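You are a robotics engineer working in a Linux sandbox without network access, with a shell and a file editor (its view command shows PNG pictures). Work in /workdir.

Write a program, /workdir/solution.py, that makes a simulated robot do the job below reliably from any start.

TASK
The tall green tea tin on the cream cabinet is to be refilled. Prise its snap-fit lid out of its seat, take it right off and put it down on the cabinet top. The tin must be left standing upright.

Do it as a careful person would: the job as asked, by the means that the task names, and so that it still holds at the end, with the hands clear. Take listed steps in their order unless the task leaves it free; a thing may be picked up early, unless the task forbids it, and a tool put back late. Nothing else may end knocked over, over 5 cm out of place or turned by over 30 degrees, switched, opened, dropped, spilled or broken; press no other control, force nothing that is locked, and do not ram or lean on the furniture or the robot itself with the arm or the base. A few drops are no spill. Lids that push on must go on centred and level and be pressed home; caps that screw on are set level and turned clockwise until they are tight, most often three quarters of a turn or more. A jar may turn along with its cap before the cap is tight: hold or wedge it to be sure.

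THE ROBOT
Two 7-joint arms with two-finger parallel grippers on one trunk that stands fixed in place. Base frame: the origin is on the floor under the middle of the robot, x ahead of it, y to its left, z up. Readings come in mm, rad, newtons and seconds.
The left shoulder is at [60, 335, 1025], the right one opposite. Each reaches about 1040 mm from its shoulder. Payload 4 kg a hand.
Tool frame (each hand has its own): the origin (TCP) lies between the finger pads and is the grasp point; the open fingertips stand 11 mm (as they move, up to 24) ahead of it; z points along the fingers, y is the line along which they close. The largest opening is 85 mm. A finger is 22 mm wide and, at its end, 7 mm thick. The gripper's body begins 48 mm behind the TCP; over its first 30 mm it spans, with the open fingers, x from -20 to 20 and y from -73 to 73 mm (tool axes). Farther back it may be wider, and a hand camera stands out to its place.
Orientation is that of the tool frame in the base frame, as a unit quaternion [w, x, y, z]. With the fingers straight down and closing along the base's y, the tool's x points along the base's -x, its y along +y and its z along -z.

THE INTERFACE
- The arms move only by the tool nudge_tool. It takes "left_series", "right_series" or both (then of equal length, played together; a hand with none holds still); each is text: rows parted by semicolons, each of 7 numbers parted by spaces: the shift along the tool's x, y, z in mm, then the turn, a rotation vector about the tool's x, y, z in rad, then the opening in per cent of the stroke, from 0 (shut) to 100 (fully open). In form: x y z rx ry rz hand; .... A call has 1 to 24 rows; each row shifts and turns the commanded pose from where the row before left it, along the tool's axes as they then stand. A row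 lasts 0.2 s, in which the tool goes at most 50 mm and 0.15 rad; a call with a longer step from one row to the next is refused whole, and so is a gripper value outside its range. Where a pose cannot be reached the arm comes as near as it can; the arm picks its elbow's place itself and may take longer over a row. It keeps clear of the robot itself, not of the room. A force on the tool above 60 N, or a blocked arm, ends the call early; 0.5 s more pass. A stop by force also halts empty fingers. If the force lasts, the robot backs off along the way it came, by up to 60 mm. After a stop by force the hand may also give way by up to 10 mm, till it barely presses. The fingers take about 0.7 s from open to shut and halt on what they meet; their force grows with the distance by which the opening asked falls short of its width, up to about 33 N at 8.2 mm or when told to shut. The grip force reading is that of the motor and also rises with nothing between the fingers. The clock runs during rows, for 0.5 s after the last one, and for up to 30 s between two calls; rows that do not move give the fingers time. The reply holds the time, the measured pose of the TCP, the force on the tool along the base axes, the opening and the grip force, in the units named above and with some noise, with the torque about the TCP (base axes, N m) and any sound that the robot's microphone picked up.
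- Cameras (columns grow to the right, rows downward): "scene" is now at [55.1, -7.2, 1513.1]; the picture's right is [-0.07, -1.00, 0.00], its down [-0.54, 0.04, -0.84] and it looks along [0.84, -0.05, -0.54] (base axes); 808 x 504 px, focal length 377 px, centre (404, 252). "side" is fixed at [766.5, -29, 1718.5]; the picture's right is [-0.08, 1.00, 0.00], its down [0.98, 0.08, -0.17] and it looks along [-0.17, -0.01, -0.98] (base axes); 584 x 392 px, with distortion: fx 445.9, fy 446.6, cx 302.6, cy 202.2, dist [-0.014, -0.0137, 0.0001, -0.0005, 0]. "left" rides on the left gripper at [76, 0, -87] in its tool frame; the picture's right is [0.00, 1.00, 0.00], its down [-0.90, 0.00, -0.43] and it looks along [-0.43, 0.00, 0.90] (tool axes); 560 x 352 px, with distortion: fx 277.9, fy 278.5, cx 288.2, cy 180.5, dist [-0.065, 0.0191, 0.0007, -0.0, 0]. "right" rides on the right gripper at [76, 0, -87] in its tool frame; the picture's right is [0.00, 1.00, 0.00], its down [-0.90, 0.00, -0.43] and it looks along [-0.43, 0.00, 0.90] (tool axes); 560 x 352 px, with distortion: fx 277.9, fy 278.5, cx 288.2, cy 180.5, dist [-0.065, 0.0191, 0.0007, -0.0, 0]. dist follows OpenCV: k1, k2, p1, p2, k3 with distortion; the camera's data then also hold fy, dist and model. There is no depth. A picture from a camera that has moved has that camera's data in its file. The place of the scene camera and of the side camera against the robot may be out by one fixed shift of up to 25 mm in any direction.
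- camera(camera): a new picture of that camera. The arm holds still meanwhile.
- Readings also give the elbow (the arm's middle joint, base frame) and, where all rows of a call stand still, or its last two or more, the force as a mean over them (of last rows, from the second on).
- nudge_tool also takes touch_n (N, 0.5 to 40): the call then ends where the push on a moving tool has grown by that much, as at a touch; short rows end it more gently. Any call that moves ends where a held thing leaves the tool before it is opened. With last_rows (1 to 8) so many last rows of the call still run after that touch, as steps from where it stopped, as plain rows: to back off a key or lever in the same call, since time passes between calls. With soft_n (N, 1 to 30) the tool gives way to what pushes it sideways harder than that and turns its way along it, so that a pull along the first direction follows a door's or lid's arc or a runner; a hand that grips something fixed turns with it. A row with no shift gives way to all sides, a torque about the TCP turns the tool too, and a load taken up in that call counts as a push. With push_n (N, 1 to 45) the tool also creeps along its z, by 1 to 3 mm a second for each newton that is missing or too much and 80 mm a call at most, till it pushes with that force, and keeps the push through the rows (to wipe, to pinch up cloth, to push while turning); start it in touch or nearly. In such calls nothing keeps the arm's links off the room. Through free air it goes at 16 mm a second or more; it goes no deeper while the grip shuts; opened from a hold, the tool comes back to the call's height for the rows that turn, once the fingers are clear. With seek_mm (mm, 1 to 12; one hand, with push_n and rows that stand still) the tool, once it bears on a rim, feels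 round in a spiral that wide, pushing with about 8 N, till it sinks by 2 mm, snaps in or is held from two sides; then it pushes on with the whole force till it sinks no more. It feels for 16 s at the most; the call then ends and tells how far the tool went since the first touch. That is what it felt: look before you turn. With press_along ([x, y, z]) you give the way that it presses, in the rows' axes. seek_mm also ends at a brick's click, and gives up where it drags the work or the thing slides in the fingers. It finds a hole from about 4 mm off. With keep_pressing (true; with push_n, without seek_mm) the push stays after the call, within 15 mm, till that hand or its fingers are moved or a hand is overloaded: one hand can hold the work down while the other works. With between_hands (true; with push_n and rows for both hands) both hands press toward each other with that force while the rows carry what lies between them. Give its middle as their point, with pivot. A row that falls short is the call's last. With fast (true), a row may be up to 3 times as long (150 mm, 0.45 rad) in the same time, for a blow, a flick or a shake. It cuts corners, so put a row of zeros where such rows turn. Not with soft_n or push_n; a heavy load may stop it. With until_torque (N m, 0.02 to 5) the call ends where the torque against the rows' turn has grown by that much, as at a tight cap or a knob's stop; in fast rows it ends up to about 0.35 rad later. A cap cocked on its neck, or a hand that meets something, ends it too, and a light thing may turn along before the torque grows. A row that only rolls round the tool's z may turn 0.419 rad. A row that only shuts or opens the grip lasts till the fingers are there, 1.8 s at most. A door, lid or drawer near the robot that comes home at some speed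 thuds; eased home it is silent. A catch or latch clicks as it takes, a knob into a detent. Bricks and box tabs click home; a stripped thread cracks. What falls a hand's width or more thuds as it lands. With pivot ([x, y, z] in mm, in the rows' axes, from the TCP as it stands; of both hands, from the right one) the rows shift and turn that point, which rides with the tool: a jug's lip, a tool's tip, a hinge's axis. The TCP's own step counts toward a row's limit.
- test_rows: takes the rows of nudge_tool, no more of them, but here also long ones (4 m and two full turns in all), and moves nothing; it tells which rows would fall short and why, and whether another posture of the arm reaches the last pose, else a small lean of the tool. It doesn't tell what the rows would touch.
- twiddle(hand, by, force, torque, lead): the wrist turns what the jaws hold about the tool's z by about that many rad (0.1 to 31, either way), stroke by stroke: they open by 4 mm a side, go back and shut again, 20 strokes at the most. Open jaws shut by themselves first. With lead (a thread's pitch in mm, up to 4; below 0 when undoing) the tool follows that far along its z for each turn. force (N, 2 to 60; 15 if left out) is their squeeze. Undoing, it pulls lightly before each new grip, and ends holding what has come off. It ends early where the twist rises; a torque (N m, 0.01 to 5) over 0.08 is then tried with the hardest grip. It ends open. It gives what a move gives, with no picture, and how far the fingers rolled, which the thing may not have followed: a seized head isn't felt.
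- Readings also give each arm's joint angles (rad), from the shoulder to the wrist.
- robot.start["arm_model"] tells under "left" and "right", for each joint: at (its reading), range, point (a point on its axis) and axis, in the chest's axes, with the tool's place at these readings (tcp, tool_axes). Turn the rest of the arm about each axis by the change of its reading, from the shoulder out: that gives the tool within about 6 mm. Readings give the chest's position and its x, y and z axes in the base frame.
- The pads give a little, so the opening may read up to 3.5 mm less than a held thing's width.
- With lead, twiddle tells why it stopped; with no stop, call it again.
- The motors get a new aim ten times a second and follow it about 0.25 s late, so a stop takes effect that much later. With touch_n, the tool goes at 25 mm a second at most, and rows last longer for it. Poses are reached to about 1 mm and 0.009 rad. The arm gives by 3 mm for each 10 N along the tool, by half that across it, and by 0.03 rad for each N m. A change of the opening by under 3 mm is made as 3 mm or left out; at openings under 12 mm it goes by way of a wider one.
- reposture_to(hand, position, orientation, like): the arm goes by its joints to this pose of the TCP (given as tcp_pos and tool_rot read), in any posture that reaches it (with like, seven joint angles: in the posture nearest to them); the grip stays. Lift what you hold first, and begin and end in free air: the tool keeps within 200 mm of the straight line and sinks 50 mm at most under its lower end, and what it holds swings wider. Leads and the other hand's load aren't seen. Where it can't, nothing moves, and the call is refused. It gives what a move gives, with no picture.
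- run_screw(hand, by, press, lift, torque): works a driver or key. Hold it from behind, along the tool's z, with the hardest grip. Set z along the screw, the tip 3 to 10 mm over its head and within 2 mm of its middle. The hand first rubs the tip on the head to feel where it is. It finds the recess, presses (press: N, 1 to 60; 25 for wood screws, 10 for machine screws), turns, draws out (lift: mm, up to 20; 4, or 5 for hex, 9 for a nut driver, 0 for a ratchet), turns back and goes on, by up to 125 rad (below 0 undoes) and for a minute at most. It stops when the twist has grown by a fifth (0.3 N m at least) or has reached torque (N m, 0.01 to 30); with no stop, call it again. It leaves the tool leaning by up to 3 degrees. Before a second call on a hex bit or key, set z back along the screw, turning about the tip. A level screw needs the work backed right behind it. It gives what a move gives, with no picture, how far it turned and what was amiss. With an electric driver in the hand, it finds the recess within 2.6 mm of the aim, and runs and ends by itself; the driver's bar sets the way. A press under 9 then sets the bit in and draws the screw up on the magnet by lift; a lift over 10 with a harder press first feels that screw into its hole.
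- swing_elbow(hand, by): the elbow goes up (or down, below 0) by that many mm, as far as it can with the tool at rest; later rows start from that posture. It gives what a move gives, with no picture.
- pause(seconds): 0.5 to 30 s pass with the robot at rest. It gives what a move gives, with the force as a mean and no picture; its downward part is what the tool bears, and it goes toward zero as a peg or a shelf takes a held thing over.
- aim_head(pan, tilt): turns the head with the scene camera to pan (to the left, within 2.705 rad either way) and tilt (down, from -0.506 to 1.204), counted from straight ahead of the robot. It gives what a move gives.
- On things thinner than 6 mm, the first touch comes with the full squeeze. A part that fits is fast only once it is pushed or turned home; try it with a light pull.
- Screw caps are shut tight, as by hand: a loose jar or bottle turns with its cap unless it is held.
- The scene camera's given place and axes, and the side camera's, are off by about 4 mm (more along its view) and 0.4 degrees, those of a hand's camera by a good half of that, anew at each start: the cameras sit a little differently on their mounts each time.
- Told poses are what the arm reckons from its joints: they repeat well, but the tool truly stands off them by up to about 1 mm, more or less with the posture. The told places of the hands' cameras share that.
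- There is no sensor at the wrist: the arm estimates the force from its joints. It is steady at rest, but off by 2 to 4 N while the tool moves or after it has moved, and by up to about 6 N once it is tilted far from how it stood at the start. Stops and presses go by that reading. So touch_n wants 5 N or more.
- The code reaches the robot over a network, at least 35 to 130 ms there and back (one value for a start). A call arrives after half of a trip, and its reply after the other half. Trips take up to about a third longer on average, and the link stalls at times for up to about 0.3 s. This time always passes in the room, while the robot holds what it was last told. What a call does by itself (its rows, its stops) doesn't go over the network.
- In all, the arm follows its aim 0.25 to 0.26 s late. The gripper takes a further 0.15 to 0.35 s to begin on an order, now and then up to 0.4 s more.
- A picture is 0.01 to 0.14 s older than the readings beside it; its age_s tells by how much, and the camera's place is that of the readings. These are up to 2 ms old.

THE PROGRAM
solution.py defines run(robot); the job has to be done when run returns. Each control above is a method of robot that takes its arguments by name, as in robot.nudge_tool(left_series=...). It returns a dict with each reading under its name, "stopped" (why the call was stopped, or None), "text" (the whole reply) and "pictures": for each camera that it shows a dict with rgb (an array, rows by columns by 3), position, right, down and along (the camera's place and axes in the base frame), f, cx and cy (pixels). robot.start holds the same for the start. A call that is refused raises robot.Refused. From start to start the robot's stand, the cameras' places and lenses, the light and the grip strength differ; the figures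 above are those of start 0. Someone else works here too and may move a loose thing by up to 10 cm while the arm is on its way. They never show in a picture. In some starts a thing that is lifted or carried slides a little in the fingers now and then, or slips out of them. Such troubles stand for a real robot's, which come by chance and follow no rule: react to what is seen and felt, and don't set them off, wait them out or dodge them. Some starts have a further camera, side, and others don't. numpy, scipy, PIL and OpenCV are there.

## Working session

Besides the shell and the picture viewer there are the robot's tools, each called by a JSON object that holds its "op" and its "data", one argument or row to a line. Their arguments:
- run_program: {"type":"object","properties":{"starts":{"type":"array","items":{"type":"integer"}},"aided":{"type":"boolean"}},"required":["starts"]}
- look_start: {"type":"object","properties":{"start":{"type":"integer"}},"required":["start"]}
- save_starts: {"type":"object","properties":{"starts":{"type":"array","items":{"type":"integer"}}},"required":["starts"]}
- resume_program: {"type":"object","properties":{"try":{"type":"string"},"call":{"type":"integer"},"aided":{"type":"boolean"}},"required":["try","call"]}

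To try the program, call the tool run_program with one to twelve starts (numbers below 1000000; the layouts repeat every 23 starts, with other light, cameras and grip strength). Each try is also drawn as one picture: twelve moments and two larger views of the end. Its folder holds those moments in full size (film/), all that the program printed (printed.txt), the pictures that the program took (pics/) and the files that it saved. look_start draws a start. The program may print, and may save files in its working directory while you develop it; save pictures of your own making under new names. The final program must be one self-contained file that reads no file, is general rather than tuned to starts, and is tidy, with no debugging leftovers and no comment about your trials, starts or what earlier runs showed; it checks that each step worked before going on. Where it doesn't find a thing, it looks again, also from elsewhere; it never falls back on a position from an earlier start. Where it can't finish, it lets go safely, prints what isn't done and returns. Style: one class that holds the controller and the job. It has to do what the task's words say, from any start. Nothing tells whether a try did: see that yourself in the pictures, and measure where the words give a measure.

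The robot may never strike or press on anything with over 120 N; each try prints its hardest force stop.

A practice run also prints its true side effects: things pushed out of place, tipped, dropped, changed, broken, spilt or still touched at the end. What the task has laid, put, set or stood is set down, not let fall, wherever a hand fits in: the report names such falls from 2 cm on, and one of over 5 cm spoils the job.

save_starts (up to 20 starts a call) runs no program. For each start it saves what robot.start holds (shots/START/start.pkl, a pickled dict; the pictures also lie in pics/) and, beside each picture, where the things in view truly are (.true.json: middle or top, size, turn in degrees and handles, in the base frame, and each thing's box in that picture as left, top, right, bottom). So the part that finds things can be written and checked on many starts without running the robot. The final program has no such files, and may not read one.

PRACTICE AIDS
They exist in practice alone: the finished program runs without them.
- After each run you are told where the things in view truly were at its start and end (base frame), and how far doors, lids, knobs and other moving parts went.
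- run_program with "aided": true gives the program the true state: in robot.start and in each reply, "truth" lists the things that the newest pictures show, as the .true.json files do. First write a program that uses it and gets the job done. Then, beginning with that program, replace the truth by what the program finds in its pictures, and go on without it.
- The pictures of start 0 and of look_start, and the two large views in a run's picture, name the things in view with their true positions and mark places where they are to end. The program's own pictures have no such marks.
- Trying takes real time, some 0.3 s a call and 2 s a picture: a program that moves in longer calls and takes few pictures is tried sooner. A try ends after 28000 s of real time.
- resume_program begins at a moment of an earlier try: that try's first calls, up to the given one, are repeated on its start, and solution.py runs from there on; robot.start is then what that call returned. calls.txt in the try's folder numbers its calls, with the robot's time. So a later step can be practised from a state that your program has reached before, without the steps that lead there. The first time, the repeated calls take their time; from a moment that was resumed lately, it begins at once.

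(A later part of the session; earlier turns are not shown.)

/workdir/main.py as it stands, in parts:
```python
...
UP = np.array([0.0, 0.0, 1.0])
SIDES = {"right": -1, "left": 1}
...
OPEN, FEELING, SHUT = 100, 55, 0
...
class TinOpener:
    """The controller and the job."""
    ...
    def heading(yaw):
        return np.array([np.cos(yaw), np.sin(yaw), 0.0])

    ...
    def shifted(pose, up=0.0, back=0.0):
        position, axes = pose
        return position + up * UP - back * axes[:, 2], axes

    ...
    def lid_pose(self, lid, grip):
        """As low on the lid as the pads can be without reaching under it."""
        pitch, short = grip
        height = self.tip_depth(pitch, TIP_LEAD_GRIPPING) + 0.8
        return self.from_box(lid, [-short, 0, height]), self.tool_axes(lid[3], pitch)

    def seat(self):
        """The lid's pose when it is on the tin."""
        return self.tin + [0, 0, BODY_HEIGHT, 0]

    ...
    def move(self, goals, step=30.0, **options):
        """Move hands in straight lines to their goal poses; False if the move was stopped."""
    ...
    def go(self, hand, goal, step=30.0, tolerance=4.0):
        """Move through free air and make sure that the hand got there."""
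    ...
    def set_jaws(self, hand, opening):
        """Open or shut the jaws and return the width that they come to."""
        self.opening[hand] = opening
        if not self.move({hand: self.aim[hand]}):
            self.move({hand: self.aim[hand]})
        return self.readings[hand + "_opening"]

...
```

```bash
cd /workdir && for s in 8 10 12; do echo "== $s"; grep -v " cam " runs/010_start$s/log.txt | sed 's/ q\[[^]]*\]//' | cut -c1-200 | tail -n 48; done
```

```text
== 8
21 nudge 45.9 R[883.4,-1.7,965.9] F[1,1,-1] M-0.05 o47.2/0 tin[892,0,833]y4t0 lid[892,0,919]y4t0  
22 nudge 47.2 R[883.2,-0.6,966.0] F[1,-0,-0] M0.04 o85.3/0 tin[892,0,833]y4t0 lid[892,0,919]y4t0  
   FEEL_LEVEL None m0.00 spot [935.4,-274.1,755.2,0.0] | tin[892,0,833]y4t0 lid[892,0,919]y4t0
23 nudge 48.0 R[883.1,-0.6,959.3] F[1,0,1] M0.13 o85.3/0 tin[892,0,833]y4t0 lid[892,0,919]y4t0  
24 nudge 49.7 R[882.9,-0.9,932.2] F[2,0,1] M0.09 o85.3/0 tin[892,0,833]y4t0 lid[892,0,919]y4t0  
25 nudge 50.6 R[883.0,-1.1,929.2] F[1,1,2] M0.06 o85.3/0 tin[892,0,833]y4t0 lid[892,0,919]y4t0  
26 nudge 52.3 R[882.7,-1.3,929.3] F[2,2,1] M-0.07 o69.9/33 tin[892,0,833]y4t0 lid[892,0,919]y4t0  
27 nudge 53.0 L[859.0,-3.2,814.6] F[-4,1,6] M-0.3 o69.9/32 R[882.9,-1.7,929.3] F[3,-1,-2] M0.02 o69.9/32 tin[893,0,833]y4t0 lid[892,0,919]y4t0  
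28 nudge 53.8 L[859.8,-2.7,814.5] F[-2,1,6] M0.02 o69.9/32 R[883.2,-1.5,929.5] F[2,-0,-6] M-0.38 o69.9/33 tin[893,0,833]y4t0 lid[893,0,920]y4t0  
29 nudge 54.5 L[860.9,-1.8,814.8] F[-4,0,6] M-0.06 o69.9/33 R[883.2,-0.4,943.8] F[2,0,2] M-0.01 o69.9/33 tin[894,1,833]y4t1 lid[892,1,934]y4t3 pop 
30 nudge 56.6 L[859.2,-2.0,814.4] F[1,-1,1] M-0.35 o69.9/32 R[882.9,-1.3,959.0] F[2,0,-2] M-0.01 o69.9/32 tin[893,1,833]y4t0 lid[892,0,949]y4t1  
   PRISE True m0.00 spot [935.4,-274.1,755.2,0.0] | tin[893,1,833]y4t0 lid[892,0,949]y4t1
31 nudge 60.2 R[918.6,-235.4,957.8] F[1,-0,-0] M0.2 o0.0/26 tin[893,1,833]y5t0 lid[936,-184,764]y-21t0 thud row 11 (right hand): the held thing left the tool; the commanded
32 pause 61.8 L[858.9,-1.6,814.5] F[1,0,-2] M-0.39 o69.9/32 R[918.6,-235.4,957.9] F[1,-0,-0] M0.2 o0.0/25 tin[892,1,833]y5t0 lid[936,-184,764]y-21t0  
33 nudge 63.3 R[918.6,-235.3,958.0] F[1,-0,-0] M0.2 o84.8/0 tin[893,1,833]y5t0 lid[936,-184,764]y-21t0  
34 nudge 64.2 R[918.5,-235.4,988.6] F[3,0,-1] M0.09 o84.8/0 tin[893,1,833]y5t0 lid[936,-184,764]y-21t0  
35 nudge 66.7 R[662.9,-171.5,1038.8] F[2,0,1] M0.11 o84.8/0 tin[893,1,833]y5t0 lid[936,-184,764]y-21t0  
   LID_ON_TIN None m0.00 spot [935.4,-274.1,755.2,0.0] | tin[893,1,833]y5t0 lid[936,-184,764]y-21t0
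37 nudge 68.0 L[859.0,-1.6,814.4] F[1,0,-2] M-0.41 o85.3/0 tin[893,1,832]y5t0 lid[936,-184,764]y-21t0  
38 nudge 69.9 L[769.5,-9.4,824.6] F[-0,2,-2] M-0.3 o85.3/0 tin[893,1,832]y5t0 lid[936,-184,764]y-21t0  
39 nudge 72.5 L[662.2,168.6,1038.6] F[1,1,-1] M-0.31 o85.3/0 tin[893,1,832]y5t0 lid[936,-184,764]y-21t0  
40 nudge 74.0 L[662.4,168.8,1038.4] F[1,0,-1] M-0.3 o85.3/0 R[662.9,-171.3,1039.2] F[2,-1,-2] M0.34 o84.8/0 tin[893,1,832]y5t0 lid[936,-184,764]y-21t0  
   SIGHT False [892.7,-0.8,755.2] y2.7 m0.48 n10 | tin[893,1,832]y5t0 lid[936,-184,764]y-21t0
43 nudge 76.5 L[638.1,174.2,1125.3] F[-0,1,-1] M-0.33 o85.3/0 R[639.3,-177.8,1125.6] F[0,-0,-1] M0.07 o84.8/0 tin[893,1,832]y5t0  
   SIGHT True [891.3,-2.0,755.2] y2.3 m0.56 n13 | tin[893,1,832]y5t0
   FIND_LOOSE_LID [934.3,-191.4,755.2] y-21.6 m0.56 spot [935.4,-274.1,755.2,0.0] | tin[893,1,832]y5t0
   PLAN_PICK ('right', (0.61, 10.0), (array([ 925.00618776, -187.67612611 m0.00 spot [935.4,-274.1,755.2,0.0] | tin[893,1,832]y5t0
48 nudge 80.8 R[871.7,-166.8,989.0] F[2,-0,-1] M0.03 o84.8/0 tin[893,1,832]y5t0 lid[936,-184,764]y-21t0  
49 nudge 83.1 R[872.1,-165.7,854.2] F[1,-0,2] M0.22 o84.8/0 tin[893,1,832]y5t0 lid[936,-184,764]y-21t0  
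   INSPECT_LID [936.6,-181.4,755.2] y-21.8 m0.97 spot [935.4,-274.1,755.2,0.0] | tin[893,1,832]y5t0 lid[936,-184,764]y-21t0
   PLAN_PICK ('right', (0.61, 10.0), (array([ 927.28914263, -177.70132213 m0.00 spot [935.4,-274.1,755.2,0.0] | tin[893,1,832]y5t0 lid[936,-184,764]y-21t0
51 nudge 84.3 R[927.4,-176.9,804.4] F[-0,1,0] M-0.05 o84.8/0 tin[893,1,832]y5t0 lid[936,-184,764]y-21t0  
52 nudge 86.8 R[927.5,-177.2,778.0] F[0,1,1] M0.02 o84.8/0 tin[893,1,832]y5t0 lid[936,-184,764]y-21t0  
53 nudge 87.7 R[927.7,-178.0,774.6] F[2,0,1] M0.08 o84.8/0 tin[893,1,832]y5t0 lid[936,-184,764]y-21t0  
54 nudge 89.6 R[927.6,-177.9,774.7] F[2,1,1] M0.02 o69.9/32 tin[893,1,832]y5t0 lid[938,-181,764]y-22t0  
55 nudge 90.5 R[927.1,-178.2,800.1] F[2,1,-1] M-0.06 o69.9/33 tin[893,1,832]y5t0 lid[938,-182,789]y-22t0  
56 nudge 92.2 R[925.1,-274.5,799.6] F[1,1,-1] M0.02 o69.9/33 tin[893,1,832]y5t0 lid[937,-273,789]y2t0  
57 nudge 93.0 R[925.2,-274.8,799.4] F[1,1,-1] M0.03 o69.9/32 tin[893,1,832]y5t0 lid[937,-273,789]y2t0  
58 nudge 97.0 R[925.8,-274.7,775.1] F[1,2,1] M-0.06 o69.9/33 tin[893,1,832]y5t0 lid[937,-273,764]y2t0  row 17 (right hand): the force on the tool changed by as much as
59 nudge 98.4 R[925.4,-274.5,775.1] F[3,0,1] M-0.03 o69.9/33 tin[893,1,832]y5t0 lid[937,-273,764]y2t0  row 4 (right hand): the force on the tool changed by as much as 
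60 nudge 99.5 R[925.3,-274.4,774.3] F[3,0,-1] M0.05 o85.3/0 tin[893,1,832]y5t0 lid[937,-273,764]y2t0  
61 nudge 101.7 R[924.0,-274.3,986.6] F[1,1,-1] M-0.09 o85.3/0 tin[893,1,832]y5t0 lid[937,-273,764]y2t0  
62 nudge 104.2 R[659.8,-172.9,1037.0] F[2,0,-2] M0.13 o85.3/0 tin[893,1,832]y5t0 lid[937,-273,764]y2t0  
63 nudge 105.7 L[661.6,167.4,1038.3] F[-1,1,0] M-0.36 o85.3/0 R[660.0,-172.7,1037.0] F[0,-0,-1] M0.09 o85.3/0 tin[893,1,832]y5t0 lid[937,-273,764]y2t0  
   SIGHT False [891.3,-2.0,755.2] y2.3 m0.49 n13 | tin[893,1,832]y5t0 lid[937,-273,764]y2t0
66 nudge 107.8 L[637.2,174.5,1125.4] F[-0,1,-1] M-0.26 o85.3/0 R[636.0,-178.8,1124.6] F[1,-1,-1] M0.24 o85.3/0 tin[893,1,832]y5t0  
   SIGHT True [891.1,-1.7,755.2] y2.2 m0.55 n13 | tin[893,1,832]y5t0
   FIND_LOOSE_LID [932.9,-270.4,755.2] y1.8 m0.69 spot [935.4,-274.1,755.2,0.0] | tin[893,1,832]y5t0
== 10
21 nudge 45.4 R[880.8,3.3,962.5] F[-0,1,-2] M0.08 o47.1/0 tin[890,0,833]y0t0 lid[890,0,919]y0t0  
22 nudge 47.5 R[881.2,3.8,962.3] F[-1,0,-1] M0.13 o85.1/0 tin[890,0,833]y0t0 lid[890,0,919]y0t0  
   FEEL_LEVEL None m0.00 spot [946.2,-277.7,754.3,0.0] | tin[890,0,833]y0t0 lid[890,0,919]y0t0
23 nudge 48.3 R[881.3,2.5,957.1] F[-1,-0,-0] M0.18 o85.1/0 tin[890,0,833]y0t0 lid[890,0,919]y0t0  
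24 nudge 50.0 R[880.6,3.8,930.1] F[-0,-1,0] M0.36 o85.1/0 tin[890,0,833]y0t0 lid[890,0,919]y0t0  
25 nudge 51.0 R[881.1,1.9,929.6] F[-0,-1,-1] M0.32 o85.1/0 tin[890,0,833]y0t0 lid[890,0,919]y0t0  
26 nudge 52.7 R[881.6,1.1,929.9] F[-2,-3,1] M0.25 o69.9/38 tin[891,1,833]y0t0 lid[891,2,919]y0t0  
27 nudge 53.5 L[863.9,3.5,811.5] F[-5,0,9] M-0.49 o70.7/37 R[881.9,0.8,929.9] F[-1,-3,-2] M0.33 o69.9/38 tin[891,1,833]y0t0 lid[891,1,919]y0t0  
28 nudge 54.3 L[863.9,2.8,811.5] F[-4,-1,9] M-0.14 o70.7/37 R[881.8,-0.3,929.8] F[1,-2,-3] M-0.26 o69.9/38 tin[891,1,833]y0t0 lid[891,1,919]y0t0  
29 nudge 55.1 L[863.9,2.9,811.5] F[-7,1,10] M0.17 o70.7/37 R[881.7,-0.3,929.8] F[1,-2,-4] M-0.52 o69.9/37 tin[891,1,833]y0t0 lid[891,1,919]y0t0  
30 nudge 55.8 L[864.1,2.6,811.5] F[-6,-0,10] M0.59 o70.7/37 R[881.9,-0.8,929.9] F[3,-2,-4] M-1.08 o69.9/37 tin[891,0,833]y-1t0 lid[891,0,919]y-1t0  
31 nudge 56.6 L[864.1,2.7,811.5] F[-6,-0,12] M0.7 o70.7/37 R[881.7,-0.6,930.2] F[4,-1,-5] M-1.35 o69.9/37 tin[891,0,833]y-1t0 lid[891,0,919]y-1t0  
32 nudge 57.4 L[864.2,2.6,811.4] F[-7,-0,13] M0.97 o70.7/36 R[881.9,-0.8,930.5] F[4,-2,-6] M-1.47 o70.3/38 tin[891,0,833]y-1t0 lid[891,0,919]y-1t0  
33 nudge 58.1 L[864.1,2.6,811.3] F[-8,-0,14] M1.05 o70.7/36 R[881.6,-0.9,931.2] F[4,0,-9] M-1.65 o70.3/38 tin[891,0,833]y-1t0 lid[891,0,919]y-1t0  
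34 nudge 59.0 L[864.1,2.5,811.1] F[-8,-0,15] M1.3 o70.7/37 R[881.8,-1.8,931.6] F[5,-1,-6] M-1.78 o70.7/37 tin[891,0,833]y-1t0 lid[891,0,919]y-1t0  
35 nudge 60.1 L[864.0,2.2,811.2] F[-1,-3,4] M-0.57 o70.3/36 R[880.7,3.7,932.9] F[-0,-1,2] M0.52 o70.7/38 tin[891,-1,833]y-1t0 lid[890,5,921]y0t3 pop 
   PRISE False m0.00 spot [946.2,-277.7,754.3,0.0] | tin[891,-1,833]y-1t0 lid[890,5,921]y0t3
36 nudge 61.5 R[880.8,1.7,930.0] F[-0,0,-0] M0.12 o85.1/0 tin[891,-1,833]y-1t0 lid[890,4,919]y0t0  
37 nudge 62.4 R[881.8,1.6,988.2] F[0,0,1] M0.07 o85.1/0 tin[891,-1,833]y-1t0 lid[890,4,919]y0t0  
38 nudge 65.1 R[661.8,-168.8,1039.4] F[1,1,0] M0.17 o85.1/0 tin[891,-1,833]y-1t0 lid[890,4,919]y0t0  
   LID_ON_TIN [892.2,6.8,909.3] y0.5 m0.98 spot [946.2,-277.7,754.3,0.0] | tin[891,-1,833]y-1t0 lid[890,4,919]y0t0
40 nudge 67.7 R[825.7,6.0,1009.1] F[-2,-1,-2] M0.28 o85.1/0 tin[891,-1,833]y-1t0 lid[890,4,919]y0t0  
41 nudge 68.5 R[825.3,5.7,1009.6] F[-1,-0,-2] M0.28 o85.1/0 tin[891,-1,833]y-1t0 lid[890,4,919]y-1t0  
   INSPECT_LID [892.4,2.5,909.3] y0.7 m0.99 spot [946.2,-277.7,754.3,0.0] | tin[891,-1,833]y-1t0 lid[890,4,919]y0t0
43 nudge 69.8 R[882.8,2.1,959.1] F[-2,-1,-0] M0.29 o85.1/0 tin[891,-1,833]y-1t0 lid[890,4,919]y-1t0  
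44 nudge 71.6 R[882.7,1.3,932.1] F[2,0,1] M0.25 o85.1/0 tin[891,-1,833]y-1t0 lid[890,4,919]y-1t0  
45 nudge 72.5 R[882.3,2.7,929.0] F[-0,-1,0] M0.33 o85.1/0 tin[891,-1,833]y-1t0 lid[890,4,919]y-1t0  
46 nudge 74.2 R[882.3,2.5,928.8] F[-1,1,-1] M0.15 o69.9/38 tin[891,-1,833]y-1t0 lid[890,4,919]y0t0  
47 nudge 75.0 L[863.5,1.9,810.8] F[-5,-3,11] M-0.56 o69.9/35 R[881.8,2.4,931.3] F[-1,-1,-2] M0.27 o69.9/38 tin[891,-1,832]y-1t0 lid[890,4,922]y0t0  
48 nudge 75.7 L[863.6,1.9,810.8] F[-5,-2,12] M-0.74 o69.9/35 R[882.3,2.3,932.6] F[-2,0,-0] M0.25 o69.9/38 tin[891,-1,833]y-1t0 lid[890,3,923]y0t1  
49 nudge 77.3 L[864.0,1.3,810.8] F[-7,-2,15] M-0.9 o69.9/35 R[882.6,1.9,933.1] F[-2,1,-0] M0.1 o69.9/38 tin[891,-2,833]y-2t0 lid[890,3,924]y0t2  
50 nudge 78.0 L[863.9,0.8,811.3] F[-6,-2,14] M-0.98 o69.9/35 R[882.1,2.5,934.7] F[0,0,-0] M0.14 o69.9/37 tin[891,-3,833]y-2t1 lid[890,3,925]y0t3  
51 nudge 80.2 L[863.8,1.8,810.6] F[-2,-2,9] M-0.49 o69.9/35 R[883.2,2.7,957.6] F[-0,1,-2] M0.21 o69.9/38 tin[891,-1,833]y-2t0 lid[891,4,948]y0t0  
   PRISE True m0.00 spot [946.2,-277.7,754.3,0.0] | tin[891,-1,833]y-2t0 lid[891,4,948]y0t0
52 nudge 83.4 R[937.2,-277.0,958.8] F[-0,1,-0] M0.13 o69.9/38 tin[891,-1,833]y-2t0 lid[945,-276,949]y-1t0  
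53 nudge 85.3 R[935.7,-277.5,798.7] F[-2,-0,2] M0.22 o69.9/38 tin[892,-1,833]y-2t0 lid[944,-276,789]y-1t0  
54 nudge 89.5 R[936.2,-278.1,773.5] F[-2,0,2] M0.08 o69.9/38 tin[892,-1,833]y-2t0 lid[945,-277,764]y-1t0  row 18 (right hand): the force on the tool changed by as much as
55 nudge 91.0 R[936.2,-277.8,773.3] F[0,0,1] M0.06 o69.9/38 tin[891,-1,833]y-2t0 lid[945,-277,764]y-1t0  row 5 (right hand): the force on the tool changed by as much as 
56 nudge 92.2 R[936.0,-277.8,773.0] F[0,0,0] M0.06 o85.1/0 tin[891,-1,833]y-2t0 lid[945,-277,764]y-1t0  
57 nudge 94.4 R[936.7,-278.1,986.4] F[-2,-0,-2] M0.21 o85.1/0 tin[892,-1,833]y-2t0 lid[945,-277,764]y-1t0  
58 nudge 97.2 R[661.8,-168.4,1037.9] F[1,0,0] M0.15 o85.1/0 tin[892,-1,833]y-2t0 lid[945,-277,764]y-1t0  
   LID_ON_TIN None m0.00 spot [946.2,-277.7,754.3,0.0] | tin[892,-1,833]y-2t0 lid[945,-277,764]y-1t0
60 nudge 98.7 L[864.1,2.1,810.5] F[-1,-4,1] M-0.44 o85.1/0 tin[892,-1,832]y-2t0 lid[945,-277,764]y-1t0  
61 nudge 100.7 L[774.5,5.4,820.3] F[-3,-2,2] M-0.26 o85.1/0 tin[892,-1,832]y-2t0 lid[945,-277,764]y-1t0  
62 nudge 103.5 L[661.4,172.1,1037.6] F[-3,-2,0] M-0.01 o85.1/0 tin[892,-1,832]y-2t0 lid[945,-277,764]y-1t0  
63 nudge 104.2 L[661.4,171.9,1037.0] F[-3,-2,1] M-0.02 o85.1/0 R[661.8,-168.2,1038.0] F[1,0,1] M0.07 o85.1/0 tin[892,-1,832]y-2t0 lid[945,-277,764]y-1t0  
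   SIGHT True [893.9,-1.4,754.3] y-4.5 m0.61 n13 | tin[892,-1,832]y-2t0 lid[945,-277,764]y-1t0
   FIND_LOOSE_LID [948.6,-280.1,754.3] y-0.7 m0.99 spot [946.2,-277.7,754.3,0.0] | tin[892,-1,832]y-2t0 lid[945,-277,764]y-1t0
== 12
21 nudge 44.4 R[882.9,2.5,961.8] F[0,2,3] M-0.2 o47.1/0 tin[891,2,833]y1t0 lid[891,2,919]y1t0  
22 nudge 45.8 R[882.9,2.5,962.1] F[0,2,2] M-0.13 o85.1/0 tin[891,2,833]y1t0 lid[891,2,919]y1t0  
   FEEL_LEVEL None m0.00 spot [936.5,-262.5,754.1,0.0] | tin[891,2,833]y1t0 lid[891,2,919]y1t0
23 nudge 46.5 R[883.1,2.3,958.1] F[1,2,2] M-0.15 o85.1/0 tin[891,2,833]y1t0 lid[891,2,919]y1t0  
24 nudge 48.3 R[883.0,2.3,930.7] F[-0,2,2] M-0.34 o85.1/0 tin[891,2,833]y1t0 lid[891,2,919]y1t0  
25 nudge 49.2 R[883.1,1.1,928.8] F[-0,2,2] M-0.34 o85.1/0 tin[891,2,833]y1t0 lid[891,2,919]y1t0  
26 nudge 50.9 R[882.9,1.3,928.7] F[-0,2,2] M-0.34 o69.9/28 tin[891,1,833]y1t0 lid[891,1,919]y1t0  
27 nudge 51.7 L[869.6,1.2,809.6] F[0,3,10] M-0.01 o70.5/28 R[883.2,1.0,928.8] F[1,2,-3] M-0.41 o69.9/29 tin[891,1,833]y1t0 lid[891,1,919]y1t0  
28 nudge 52.5 L[870.2,0.8,809.4] F[-0,3,9] M0.54 o70.5/28 R[883.5,0.8,929.0] F[2,1,-5] M-0.95 o69.9/29 tin[892,1,833]y1t0 lid[891,1,920]y1t0  
29 nudge 53.3 L[870.5,1.0,809.5] F[-0,2,12] M0.76 o70.5/28 R[883.0,1.1,929.5] F[2,2,-6] M-1.08 o69.9/28 tin[892,1,833]y1t1 lid[891,1,920]y1t1  
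30 nudge 54.0 L[870.4,0.8,809.4] F[-2,3,13] M0.83 o70.5/29 R[882.7,1.1,930.1] F[2,2,-4] M-1.33 o69.9/29 tin[892,1,833]y1t1 lid[891,1,920]y1t1  
31 nudge 54.8 L[870.4,0.8,809.4] F[-3,2,13] M0.99 o70.5/28 R[882.2,0.8,930.7] F[1,1,-6] M-1.57 o70.5/29 tin[892,1,833]y1t1 lid[890,1,920]y1t1  
32 nudge 55.6 L[870.2,0.7,809.2] F[-3,2,13] M1.2 o70.5/28 R[881.9,0.7,931.2] F[2,1,-4] M-1.61 o70.5/29 tin[892,1,834]y1t1 lid[890,1,920]y1t1  
33 nudge 56.3 L[870.5,0.9,809.1] F[-2,1,14] M1.39 o70.9/29 R[882.2,0.9,931.8] F[1,1,-5] M-1.63 o70.9/29 tin[892,1,834]y1t1 lid[890,1,920]y1t1  
34 nudge 57.1 L[870.6,1.0,808.9] F[-1,1,16] M1.43 o70.9/28 R[881.9,0.6,931.8] F[2,-0,-7] M-1.59 o70.9/29 tin[892,1,834]y1t1 lid[890,1,920]y1t1  
35 nudge 58.9 L[869.7,1.4,807.7] F[6,1,4] M-0.56 o69.9/27 R[883.6,1.5,931.9] F[2,3,7] M0.67 o70.5/28 tin[892,2,833]y1t0 lid[892,2,920]y1t0  
   PRISE False m0.00 spot [936.5,-262.5,754.1,0.0] | tin[892,2,833]y1t0 lid[892,2,920]y1t0
36 nudge 61.3 R[884.2,3.4,935.0] F[-1,2,1] M-0.37 o85.1/0 tin[892,2,833]y1t0 lid[892,1,920]y1t0  
37 nudge 62.3 R[882.5,1.9,987.4] F[-1,0,1] M-0.18 o85.1/0 tin[892,2,833]y1t0 lid[892,1,920]y1t0  
38 nudge 65.0 R[661.8,-168.2,1036.7] F[1,2,2] M-0.24 o85.1/0 tin[892,2,833]y1t0 lid[892,1,920]y1t0  
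   LID_ON_TIN [897.2,7.2,909.1] y1.8 m0.98 spot [936.5,-262.5,754.1,0.0] | tin[892,2,833]y1t0 lid[892,1,920]y1t0
40 nudge 67.5 R[829.7,4.2,1008.3] F[-1,1,1] M-0.19 o85.1/0 tin[892,2,833]y1t0 lid[892,1,920]y1t0  
41 nudge 68.2 R[829.2,4.7,1008.6] F[-0,2,2] M-0.39 o85.1/0 tin[892,2,833]y1t0 lid[892,1,920]y1t0  
   INSPECT_LID [893.9,3.8,909.1] y1.1 m0.99 spot [936.5,-262.5,754.1,0.0] | tin[892,2,833]y1t0 lid[892,1,920]y1t0
43 nudge 69.7 R[883.2,3.3,958.8] F[-1,2,1] M-0.33 o85.1/0 tin[892,2,833]y1t0 lid[892,1,920]y1t0  
44 nudge 71.4 R[883.6,3.1,931.7] F[-0,2,2] M-0.33 o85.1/0 tin[892,2,833]y1t0 lid[892,1,920]y1t0  
45 nudge 72.4 R[883.2,3.7,927.5] F[-0,3,1] M-0.35 o85.1/0 tin[892,2,833]y1t0 lid[892,1,920]y1t0  
46 nudge 74.0 R[883.3,3.0,928.7] F[-0,0,4] M-0.31 o69.9/29 tin[892,3,833]y2t0 lid[892,3,919]y1t0  
47 nudge 74.8 L[869.5,2.4,807.4] F[-1,4,12] M-0.22 o69.9/27 R[883.6,3.1,928.7] F[-1,1,-1] M-0.19 o69.9/28 tin[892,3,832]y2t0 lid[892,3,919]y2t0  
48 nudge 75.6 L[870.4,2.1,807.3] F[-1,4,13] M-0.44 o69.9/27 R[884.1,2.8,928.5] F[1,1,-6] M0.05 o69.9/28 tin[893,3,833]y2t0 lid[893,3,919]y2t0  
49 nudge 76.3 L[871.0,2.0,807.1] F[1,4,13] M-0.76 o69.9/27 R[884.5,3.3,928.7] F[2,0,-7] M0.52 o69.9/29 tin[893,3,833]y2t0 lid[893,3,919]y2t0  
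50 nudge 77.9 L[871.0,1.3,807.4] F[2,2,14] M-0.66 o69.9/27 R[883.9,3.2,932.5] F[0,1,1] M-0.15 o69.9/28 tin[893,2,833]y2t1 lid[893,3,923]y2t3 pop 
51 nudge 79.9 L[870.6,2.1,807.0] F[4,0,8] M-0.05 o69.9/27 R[883.5,4.4,958.8] F[1,1,1] M-0.2 o69.9/28 tin[893,3,833]y2t0 lid[892,4,949]y2t0  
   PRISE True m0.00 spot [936.5,-262.5,754.1,0.0] | tin[893,3,833]y2t0 lid[892,4,949]y2t0
52 nudge 82.8 R[925.6,-263.0,958.4] F[1,2,2] M-0.18 o69.9/29 tin[893,3,833]y2t0 lid[934,-263,949]y1t0  
53 nudge 84.7 R[926.2,-263.0,798.1] F[-0,1,2] M-0.2 o69.9/29 tin[893,3,833]y2t0 lid[935,-263,789]y1t0  
54 nudge 88.8 R[925.9,-263.0,773.2] F[-1,2,2] M-0.26 o69.9/28 tin[892,3,833]y2t0 lid[935,-263,764]y1t0  row 17 (right hand): the force on the tool changed by as much as
55 nudge 90.1 R[926.2,-263.0,773.3] F[-0,2,3] M-0.19 o69.9/28 tin[892,3,833]y2t0 lid[935,-263,764]y1t0  row 4 (right hand): the force on the tool changed by as much as 
56 nudge 91.3 R[926.3,-262.8,773.6] F[-0,2,0] M-0.2 o85.1/0 tin[892,3,833]y2t0 lid[934,-263,764]y1t0  
57 nudge 93.4 R[925.0,-263.9,986.8] F[-1,2,1] M-0.2 o85.1/0 tin[892,3,833]y2t0 lid[934,-263,764]y1t0  
58 nudge 96.0 R[662.3,-169.6,1037.6] F[1,2,1] M-0.22 o85.1/0 tin[893,3,833]y2t0 lid[934,-263,764]y1t0  
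   LID_ON_TIN None m0.43 spot [936.5,-262.5,754.1,0.0] | tin[893,3,833]y2t0 lid[934,-263,764]y1t0
60 nudge 97.4 L[869.9,2.2,806.5] F[3,-0,4] M-0.01 o85.1/0 tin[892,3,832]y2t0 lid[934,-263,764]y1t0  
61 nudge 99.2 L[781.2,-0.7,816.6] F[5,0,4] M0.07 o85.1/0 tin[892,3,832]y2t0 lid[934,-263,764]y1t0  
62 nudge 102.0 L[662.6,172.1,1037.4] F[2,-0,2] M0.15 o85.1/0 tin[892,3,832]y2t0 lid[934,-263,764]y1t0  
63 nudge 102.7 L[662.8,171.6,1037.0] F[2,-0,1] M0.18 o85.1/0 R[662.8,-169.2,1037.4] F[0,1,2] M-0.11 o85.1/0 tin[892,3,832]y2t0 lid[934,-263,764]y1t0  
   SIGHT True [895.5,5.9,754.1] y3.8 m0.67 n13 | tin[892,3,832]y2t0 lid[934,-263,764]y1t0
   FIND_LOOSE_LID [937.6,-260.0,754.1] y0.8 m0.98 spot [936.5,-262.5,754.1,0.0] | tin[892,3,832]y2t0 lid[934,-263,764]y1t0
```

```bash
cd /workdir && for d in runs/009* runs/010_start9 runs/010_start11 runs/010_start13 runs/008* runs/005* runs/006* runs/007*; do echo "== $d"; ls $d | tr '\n' ' '; echo; f=$d/log.txt; [ -f $f ] || f=$d/printed.txt; grep -B4 -m1 " pop" $f | sed 's/ q\[[^]]*\]//' | cut -c1-190; done 2>&1 | head -120
```

```text
== runs/009_start3
calls.txt film.png log.txt printed.txt solution.py 
24 nudge 47.6 R[830.1,-1.2,932.3] F[5,3,1] M-0.33 o85.1/0 tin[842,-2,833]y-4t0 lid[842,-2,919]y-4t0  
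25 nudge 48.6 R[829.9,-0.0,929.8] F[5,3,1] M-0.19 o85.1/0 tin[842,-2,833]y-4t0 lid[842,-2,919]y-4t0  
26 nudge 50.2 R[829.7,-1.0,929.7] F[5,3,1] M-0.18 o69.9/43 tin[842,-2,833]y-4t0 lid[842,-2,919]y-4t0  
27 nudge 51.0 L[811.9,0.3,810.4] F[-3,3,8] M-0.2 o69.9/42 R[830.1,-1.2,929.8] F[6,2,-4] M-0.2 o69.9/43 tin[842,-2,833]y-4t0 lid[842,-2,919]y-4t0  
28 nudge 51.7 L[812.2,0.5,810.7] F[-3,3,9] M0.3 o69.9/42 R[830.2,-0.9,929.6] F[7,3,-7] M-0.67 o69.9/43 tin[843,-2,833]y-4t0 lid[842,-2,920]y-4t0 pop 
== runs/009_start8
calls.txt film.png log.txt printed.txt solution.py 
25 nudge 49.5 R[883.8,0.1,929.6] F[1,1,2] M0.07 o85.3/0 tin[892,1,833]y4t0 lid[892,1,919]y4t0  
26 nudge 51.1 R[883.7,-0.1,929.8] F[1,0,3] M0.07 o69.9/33 tin[892,1,833]y4t0 lid[892,1,919]y4t0  
27 nudge 51.9 L[859.3,-2.1,813.3] F[-3,2,6] M-0.22 o69.9/33 R[884.1,-0.7,929.9] F[2,0,-3] M0.07 o69.9/33 tin[892,1,833]y4t0 lid[892,1,919]y4t0  
28 nudge 52.6 L[860.3,-2.1,813.5] F[-4,2,7] M0.04 o69.9/32 R[884.4,-0.4,930.3] F[2,-0,-7] M-0.32 o69.9/32 tin[893,1,833]y5t0 lid[893,1,920]y5t0  
29 nudge 53.5 L[861.2,-1.4,813.3] F[-1,2,6] M0.03 o69.9/33 R[884.1,-0.2,935.3] F[1,-1,0] M0.11 o69.9/32 tin[894,2,833]y5t0 lid[892,2,925]y4t2 pop 
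== runs/010_start9
calls.txt film film.png log.txt pics pictruth.json printed.txt solution.py 
25 nudge 49.3 R[879.2,-50.4,929.3] F[2,1,1] M-0.01 o85.2/0 tin[890,-50,833]y0t0 lid[890,-50,919]y0t0  
26 nudge 51.2 R[879.1,-50.4,929.8] F[1,-0,1] M-0.01 o69.9/28 tin[890,-50,833]y0t0 lid[890,-50,919]y0t0  
27 nudge 51.9 L[866.2,-50.1,810.9] F[-3,4,5] M-0.44 o70.5/28 R[879.4,-50.8,929.8] F[1,-2,-3] M-0.03 o69.9/28 tin[891,-50,833]y0t0 lid[891,-50,919]y0t0  
28 nudge 52.7 L[866.8,-49.9,810.8] F[-2,5,6] M-0.04 o70.5/28 R[879.2,-50.5,930.1] F[2,-2,-7] M-0.66 o69.9/27 tin[891,-50,833]y0t0 lid[891,-50,920]y0t0  
29 nudge 54.2 L[867.6,-49.6,810.9] F[-2,6,7] M0.05 o70.5/27 R[879.0,-49.7,932.9] F[2,-0,-0] M-0.07 o69.9/28 tin[892,-50,833]y0t0 lid[890,-49,922]y0t2 pop 
== runs/010_start11
calls.txt film film.png log.txt pics pictruth.json printed.txt solution.py 
28 nudge 51.9 L[866.7,-48.7,809.0] F[-4,4,4] M0.05 o70.5/31 R[883.2,-51.9,930.1] F[0,-1,-6] M-0.21 o69.9/32 tin[893,-52,833]y-4t0 lid[892,-52,920]y-4t0  
29 nudge 52.7 L[867.6,-48.6,808.9] F[-4,4,5] M0.31 o69.9/31 R[883.7,-52.0,930.4] F[-0,-2,-7] M-0.77 o69.9/32 tin[893,-52,833]y-5t0 lid[893,-52,920]y-5t0  
30 nudge 53.5 L[867.4,-48.6,808.9] F[-3,5,9] M0.59 o70.5/31 R[883.0,-51.7,931.1] F[-1,-2,-7] M-0.88 o69.9/32 tin[893,-52,833]y-5t1 lid[892,-52,920]y-5t1  
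31 nudge 54.2 L[867.3,-48.5,808.9] F[-3,5,10] M0.67 o70.5/31 R[883.1,-51.9,931.6] F[0,-3,-7] M-1.06 o70.5/32 tin[893,-52,833]y-5t1 lid[892,-52,920]y-5t1  
32 nudge 55.8 L[868.1,-47.8,809.3] F[-3,6,11] M0.23 o70.5/31 R[883.4,-52.4,936.5] F[-1,2,0] M-0.03 o70.5/32 tin[894,-51,834]y-5t2 lid[893,-51,924]y-5t2 pop 
== runs/010_start13
calls.txt film film.png log.txt pics pictruth.json printed.txt solution.py 
25 nudge 49.0 R[881.8,0.3,930.1] F[-0,2,2] M-0.23 o85.1/0 tin[891,0,833]y-1t0 lid[891,0,919]y-1t0  
26 nudge 50.9 R[881.8,0.3,929.4] F[-1,2,1] M-0.22 o70.0/38 tin[891,0,833]y-1t0 lid[891,0,919]y-1t0  
27 nudge 51.7 L[866.6,0.4,808.0] F[-4,1,8] M-0.04 o71.0/39 R[882.2,-0.6,929.6] F[0,1,-4] M-0.2 o70.0/39 tin[892,0,833]y-1t0 lid[892,0,919]y-1t0  
28 nudge 52.5 L[867.4,0.4,808.0] F[-3,1,9] M0.24 o71.0/39 R[882.9,-0.5,929.6] F[1,1,-7] M-0.72 o70.0/39 tin[893,0,833]y-1t0 lid[893,0,919]y-1t0  
29 nudge 53.4 L[867.6,0.6,808.2] F[-3,0,10] M0.35 o71.0/38 R[882.0,0.3,934.7] F[1,3,-0] M-0.32 o70.0/39 tin[893,0,833]y-1t0 lid[892,1,924]y-1t2 pop 
== runs/008_start0
calls.txt film.png log.txt printed.txt solution.py 
    right [830.2, -0.7, 929.2] [3.3, 0.5, -12.4] [-0.07, -0.64, 0.01] 70.0 32.8 ang 0.7 -0.0 0.2
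roll 43.3 None  [('tin', [842.0, 0.0, 834.0], 0.0, 1, [755.0, 912.0]), ('tin lid', [841.0, -1.0, 920.0], 0.0, 1, [910.0, 930.0])]
    left [816.7, 0.3, 815.9] [-3.4, -0.7, 9.5] [0.55, 0.04, 0.15] 70.0 32.3 ang 0.7 -0.7 0.0
    right [830.4, -0.8, 929.4] [3.7, 1.3, -11.5] [-0.5, -0.39, -0.12] 70.0 32.8 ang 1.0 -0.2 0.1
roll 44.1 None pop [('tin', [843.0, 1.0, 832.0], 0.0, 0, [755.0, 910.0]), ('tin lid', [840.0, 0.0, 925.0], 0.0, 3, [914.0, 936.0])]
== runs/008_start3
calls.txt film.png log.txt printed.txt solution.py 
    right [829.9, -0.0, 929.4] [2.9, 3.8, 0.3] [-0.37, 0.38, -0.55] 69.9 42.1 ang 0.3 -0.0 -0.1
pre 41.8 None  [('tin', [841.0, -1.0, 833.0], 0.0, 0, [755.0, 910.0]), ('tin lid', [841.0, -1.0, 919.0], 0.0, 0, [910.0, 928.0])]
    left [815.6, -0.8, 815.3] [-3.5, 3.0, 9.2] [0.11, 0.56, -0.14] 69.9 42.8 ang -0.4 -0.2 0.1
    right [830.5, -0.7, 929.4] [4.1, 3.1, -5.0] [-0.4, 0.19, -0.47] 69.9 42.0 ang 0.3 -0.1 -0.1
roll 42.5 None pop [('tin', [842.0, -1.0, 833.0], 0.0, 0, [755.0, 910.0]), ('tin lid', [840.0, 3.0, 929.0], 0.0, 1, [919.0, 939.0])]
== runs/008_start6
calls.txt film.png log.txt printed.txt solution.py 
    right [829.3, -0.8, 929.0] [-0.1, 1.3, -4.9] [-0.48, 0.08, -0.13] 70.0 30.6 ang -0.2 -0.0 0.0
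roll 43.6 None  [('tin', [841.0, -1.0, 833.0], 0.0, 0, [755.0, 910.0]), ('tin lid', [841.0, -1.0, 919.0], 0.0, 0, [910.0, 929.0])]
    left [814.9, -1.6, 816.0] [-1.1, -3.1, 9.4] [-0.02, -0.31, 0.29] 70.0 31.0 ang 0.1 -0.4 -0.4
    right [829.6, -1.3, 929.1] [-0.5, 0.4, -7.5] [-0.88, 0.26, -0.2] 70.0 30.7 ang 0.0 -0.0 0.0
roll 44.4 None pop [('tin', [841.0, -1.0, 832.0], 0.0, 0, [755.0, 910.0]), ('tin lid', [842.0, -1.0, 924.0], 0.0, 2, [913.0, 934.0])]
== runs/005_start0
calls.txt film.png log.txt printed.txt solution.py 
    right [829.7, -0.7, 930.7] [8.8, 0.8, -14.8] [0.19, -0.36, -0.2] 70.0 32.7
pull 59.6 None  [('tin', [847.0, -1.0, 833.0], 0.0, 1, [755.0, 912.0]), ('tin lid', [845.0, -1.0, 920.0], 0.0, 1, [910.0, 930.0])]
    left [826.8, -1.2, 815.5] [-14.4, 5.0, 32.4] [0.22, 0.51, -0.09] 71.2 30.3
    right [829.9, -0.8, 930.6] [9.5, 1.1, -14.7] [0.24, -0.34, -0.24] 70.0 32.2
pull 62.2 None pop [('tin', [849.0, -2.0, 832.0], 0.0, 0, [755.0, 910.0]), ('tin lid', [846.0, 0.0, 951.0], 0.0, 3, [939.0, 963.0])]
== runs/005_start3
calls.txt film.png log.txt printed.txt solution.py 
    right [830.1, 0.1, 930.7] [3.8, 3.8, 0.2] [-0.27, 0.44, -0.49] 69.9 42.6
pull 49.9 None  [('tin', [846.0, 0.0, 833.0], 0.0, 0, [755.0, 910.0]), ('tin lid', [845.0, 0.0, 920.0], 0.0, 0, [910.0, 929.0])]
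    left [825.9, -0.2, 816.2] [1.0, 1.7, 6.1] [-0.15, 0.32, -0.31] 72.0 41.4
    right [830.5, 0.1, 931.0] [3.3, 2.9, -4.2] [-0.46, 0.41, -0.23] 69.9 42.5
pull 50.6 None pop [('tin', [847.0, 0.0, 833.0], 0.0, 0, [755.0, 910.0]), ('tin lid', [847.0, 1.0, 934.0], 0.0, 1, [924.0, 944.0])]
== runs/005_start4
calls.txt film.png log.txt printed.txt solution.py 
    right [880.5, -50.5, 931.5] [5.1, 0.2, -9.3] [0.31, -0.17, -0.16] 69.9 24.7
pull 56.1 None  [('tin', [898.0, -50.0, 834.0], -1.0, 1, [755.0, 912.0]), ('tin lid', [896.0, -50.0, 920.0], -1.0, 1, [910.0, 930.0])]
    left [876.6, -51.3, 816.0] [-5.5, 3.2, 22.6] [0.07, 0.4, -0.81] 70.8 22.3
    right [880.0, -50.4, 931.6] [4.4, 0.2, -8.7] [0.29, -0.19, -0.11] 69.9 24.3
pull 56.9 None pop [('tin', [899.0, -50.0, 832.0], 0.0, 0, [755.0, 910.0]), ('tin lid', [898.0, -52.0, 932.0], -1.0, 2, [921.0, 943.0])]
== runs/005_start5
calls.txt film.png log.txt printed.txt solution.py 
    right [881.8, -1.1, 931.8] [-1.8, -2.0, 2.3] [0.09, 0.38, 0.29] 70.1 29.7
move right [880.   0. 965.] 62.6 stopped in row 7 (right hand): the arm was blocked; the commanded pose is now the measured one  [('tin', [897.0, -3.0, 838.0], 0.0, 2, [758.0, 917.0]), ('tin
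    left [876.0, -3.4, 818.7] [-2.3, 5.2, 1.0] [0.07, -0.02, -0.74] 70.7 27.8
    right [879.0, -2.7, 936.0] [-0.2, -2.8, -1.7] [0.07, 0.17, 0.4] 70.1 29.8
move right [ 900. -160.  965.] 65.5 None pop [('tin', [898.0, -4.0, 839.0], -1.0, 2, [760.0, 918.0]), ('tin lid', [915.0, -159.0, 951.0], -1.0, 4, [938.0, 964.0])]
== runs/005_start6
calls.txt film.png log.txt printed.txt solution.py 
    right [830.3, -0.9, 932.2] [4.7, 0.3, -11.7] [-0.24, -0.03, -0.29] 70.0 30.2
pull 60.8 None  [('tin', [847.0, -1.0, 833.0], 0.0, 1, [755.0, 912.0]), ('tin lid', [845.0, -1.0, 920.0], 0.0, 1, [910.0, 930.0])]
    left [826.4, -2.0, 817.0] [-10.8, 2.6, 28.3] [-0.09, 0.14, 0.17] 71.3 28.5
    right [830.2, -1.0, 932.3] [5.3, 0.5, -11.8] [-0.23, -0.04, -0.29] 70.0 30.4
pull 61.6 None pop [('tin', [850.0, -2.0, 832.0], -1.0, 0, [755.0, 910.0]), ('tin lid', [847.0, 1.0, 955.0], 0.0, 4, [942.0, 968.0])]
== runs/005_start7
calls.txt film.png log.txt printed.txt solution.py 
    right [881.3, -50.7, 931.2] [0.5, -0.4, -1.3] [0.09, 0.18, 0.19] 70.0 29.4
move right [880. -50. 965.] 62.7 None  [('tin', [898.0, -52.0, 840.0], 0.0, 2, [761.0, 920.0]), ('tin lid', [894.0, -52.0, 927.0], 0.0, 2, [916.0, 938.0])]
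    left [877.9, -51.6, 821.9] [-3.3, 2.3, 6.6] [-0.26, -0.34, -0.26] 70.7 28.0
    right [878.6, -51.6, 937.5] [4.2, -1.3, -8.7] [0.39, -0.15, 0.06] 70.0 29.5
move right [ 900. -210.  965.] 65.5 None pop [('tin', [900.0, -51.0, 834.0], 0.0, 1, [756.0, 912.0]), ('tin lid', [917.0, -208.0, 982.0], 0.0, 6, [968.0, 996.0])]
== runs/006_start7
calls.txt film.png log.txt printed.txt solution.py 
== runs/007_start7
calls.txt film.png log.txt printed.txt solution.py 
    right [876.2, -50.8, 928.8] [1.6, -0.1, -0.2] [0.26, -0.05, 0.0] 70.0 29.5 ang -0.3 -0.0 0.3
pre 43.3 None  [('tin', [891.0, -51.0, 833.0], 0.0, 0, [755.0, 910.0]), ('tin lid', [891.0, -51.0, 919.0], 0.0, 0, [910.0, 928.0])]
    left [863.5, -50.7, 815.6] [-3.7, 2.7, 6.5] [-0.4, 0.01, 0.14] 70.0 30.3 ang -0.1 0.1 -0.4
    right [876.6, -51.2, 928.8] [2.7, -0.8, -5.0] [0.33, -0.11, 0.0] 70.0 29.9 ang -0.3 0.1 0.3
roll 45.1 None pop [('tin', [892.0, -52.0, 833.0], 0.0, 0, [755.0, 910.0]), ('tin lid', [891.0, -52.0, 921.0], 0.0, 1, [911.0, 931.0])]
```

```bash
cd /workdir && cat > exp_prise.py <<'EOF'

# ===== experiment =====
def _f(a,n=1): return '['+','.join(f'{v:.{n}f}' for v in a)+']'
def show(T,tag):
    r=T.readings
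    tr=' '.join(f"{t['name'][-3:]}{_f(t['centre'],0)}t{t['tilt']}" for t in r.get('truth',[]) if 'green tea tin' in t['name'] and t['centre'][0]<1500)
    o=T.opener;h=T.holder
    def ang(hand): return np.degrees(Rotation.from_matrix(T.pose(hand)[1]@T.ref[hand].T).as_rotvec()[:2])
    print(tag,f"O z{r[o+'_tcp_pos'][2]} F{_f(r[o+'_ft_force'],0)} M{_f(r[o+'_moment'][:2],2)} a{_f(ang(o))} H z{r[h+'_tcp_pos'][2]} F{_f(r[h+'_ft_force'],0)}",tr,r.get('heard',''),(r['stopped'] or '')[11:50])
def run(robot):
    T=TinOpener(robot); T.opening['left']=SHUT
    t=[t for t in robot.start['truth'] if t['name']=='green tea tin'][0]
    T.tin=np.array(t['centre'][:2]+[755,np.radians(t['yaw'])])
    pose=T.shifted(T.lid_pose(T.seat(),(0.61,SHORT)),up=DZ)
    T.go('right',T.shifted(pose,up=10)); T.go('right',pose,3.0); T.set_jaws('right',SHUT)
    start=dict(T.aim); T.ref={h:T.pose(h)[1] for h in SIDES}; show(T,'grip')
    def lev(hand,up,roll):
        return start[hand][0]+up*UP, Rotation.from_rotvec(T.heading(T.tin[3])*roll).as_matrix()@start[hand][1]
    for ou,orr,hu,hr in PLAN:
        T.move({'right':lev('right',ou,orr),'left':lev('left',hu,hr)},10.0); show(T,f'{ou},{orr:.2f}')
        if 'pop' in str(T.readings.get('heard')) or T.readings['stopped']: break
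EOF
cat > mkexp.sh <<'EOF'
cat main.py exp_prise.py > solution.py; echo "$1" >> solution.py
EOF
sh mkexp.sh "SHORT=10; DZ=4; PLAN=[(3+s,0.018*s,-8-s,-0.012*s) for s in range(8)]"; head -30 runs/010_start10/calls.txt | cut -c1-100 | sed -n 19,26p
```

```text
19 43.2 s nudge_tool
20 44.6 s nudge_tool
21 45.4 s nudge_tool
22 47.5 s nudge_tool
23 48.3 s nudge_tool
24 50.0 s nudge_tool
25 51.0 s nudge_tool
26 52.7 s nudge_tool
```

{"op": "resume_program", "data": {
  "try": "010_start10",
  "call": 22,
  "aided": true
}}

```text
start 10: the program ran to its end; ended at 58 s after 11 calls; force stops 0; side effects: tea tin near is still touched; tea tin near lid is still touched; picture: runs/011_start10/film.png
truly, at the start (base frame, mm): green tea tin middle [890.0, 0.0, 832.0], turned 0.0 degrees
truly, at the end (base frame, mm): green tea tin middle [891.0, -1.0, 833.0], turned -1.0 degrees; green tea tin lid middle [891.0, -1.0, 920.0], turned -1.0 degrees; cream cabinet top drawer key middle [821.0, -98.0, 684.0], turned to -0.0 degrees (shut 0.0, open 90.0); red badge blank middle [1105.0, -85.0, 759.0], turned -90.0 degrees; cream cabinet top drawer middle [965.0, -107.0, 590.0], slid to 0.0 (shut 0.0, open 285.0); red membership book middle [1135.0, 15.0, 757.0], turned -90.0 degrees; pad of statements middle [1145.0, 135.0, 758.0], turned -90.0 degrees; blue badge blank middle [1175.0, -85.0, 759.0], turned -90.0 degrees; seal embosser ram middle [1205.0, -200.0, 837.0], slid to -1.0 (shut -1.0, open 31.0); paid stamp middle [1260.0, -20.0, 794.0], turned -90.0 degrees; seal embosser middle [1195.0, -200.0, 838.0], turned -90.0 degrees; seal embosser lever middle [1225.0, -254.0, 1010.0], turned to 0.0 degrees (shut 0.0, open 70.0); folded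 newspaper middle [1000.0, 225.0, 462.0], its own corners [[858.0, 306.0, 440.0], [859.0, 136.0, 445.0], [1148.0, 145.0, 462.0], [1141.0, 315.0, 463.0]], 100% lying open; grey-green rag middle [1168.0, 321.0, 774.0], its own corners [[1109.0, 391.0, 759.0], [1223.0, 343.0, 761.0], [1179.0, 165.0, 775.0], [1182.0, 379.0, 797.0]], 30% lying open; ink pad middle [1315.0, 105.0, 763.0], turned -90.0 degrees
truly, parts that move: cream cabinet top drawer key turns from 0 (shut) to 90 (open) degrees: -0 at the start, -0 to -0 on the way, -0 at the end; cream cabinet top drawer slides from 0 (shut) to 285 (open) mm: 0 at the start, 0 to 0 on the way, 0 at the end; seal embosser ram slides from -1 (shut) to 31 (open) mm: -1 at the start, -1 to -1 on the way, -1 at the end; seal embosser lever turns from 0 (shut) to 70 (open) degrees: 0 at the start, 0 to 0 on the way, 0 at the end
grip O z934.9 F[-1,1,0] M[0.13,-0.15] a[0.0,0.0] H z811.6 F[-1,-4,2] tin[890,0,833]t0 lid[890,0,919]t0  
3,0.00 O z934.8 F[0,-0,-2] M[0.21,-0.17] a[-0.0,0.0] H z811.6 F[-5,-2,10] tin[891,0,833]t0 lid[891,0,919]t0  
4,0.02 O z935.0 F[0,-2,-4] M[-0.25,-0.23] a[0.1,0.0] H z811.8 F[-4,-2,11] tin[891,0,833]t0 lid[891,0,920]t0  
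5,0.04 O z935.0 F[2,-2,-6] M[-0.61,-0.27] a[0.1,-0.2] H z811.8 F[-6,-2,10] tin[891,0,833]t0 lid[891,0,920]t0  
6,0.05 O z935.2 F[1,-1,-6] M[-1.08,-0.44] a[0.3,0.0] H z811.9 F[-5,-3,11] tin[892,-1,833]t0 lid[891,-1,920]t0  
7,0.07 O z935.8 F[2,-2,-8] M[-1.27,-0.48] a[1.2,0.3] H z811.8 F[-7,-1,11] tin[892,-1,833]t0 lid[891,-1,920]t0  
8,0.09 O z936.3 F[2,-2,-7] M[-1.22,-0.34] a[2.1,0.1] H z811.7 F[-5,-2,12] tin[892,-1,833]t0 lid[891,-1,920]t0  
9,0.11 O z936.5 F[2,-2,-7] M[-1.43,-0.54] a[3.0,0.4] H z811.4 F[-8,-2,13] tin[892,-1,833]t0 lid[892,-1,919]t0  
10,0.13 O z937.6 F[2,-0,-9] M[-1.61,-0.50] a[4.1,0.1] H z811.4 F[-7,-2,15] tin[891,-1,833]t0 lid[891,-1,920]t0
```

```bash
cd /workdir && sh mkexp.sh "SHORT=28; DZ=1; PLAN=[(3+2*s,0,-8-2*s,0) for s in range(12)]"
```

```text
(no output)
```

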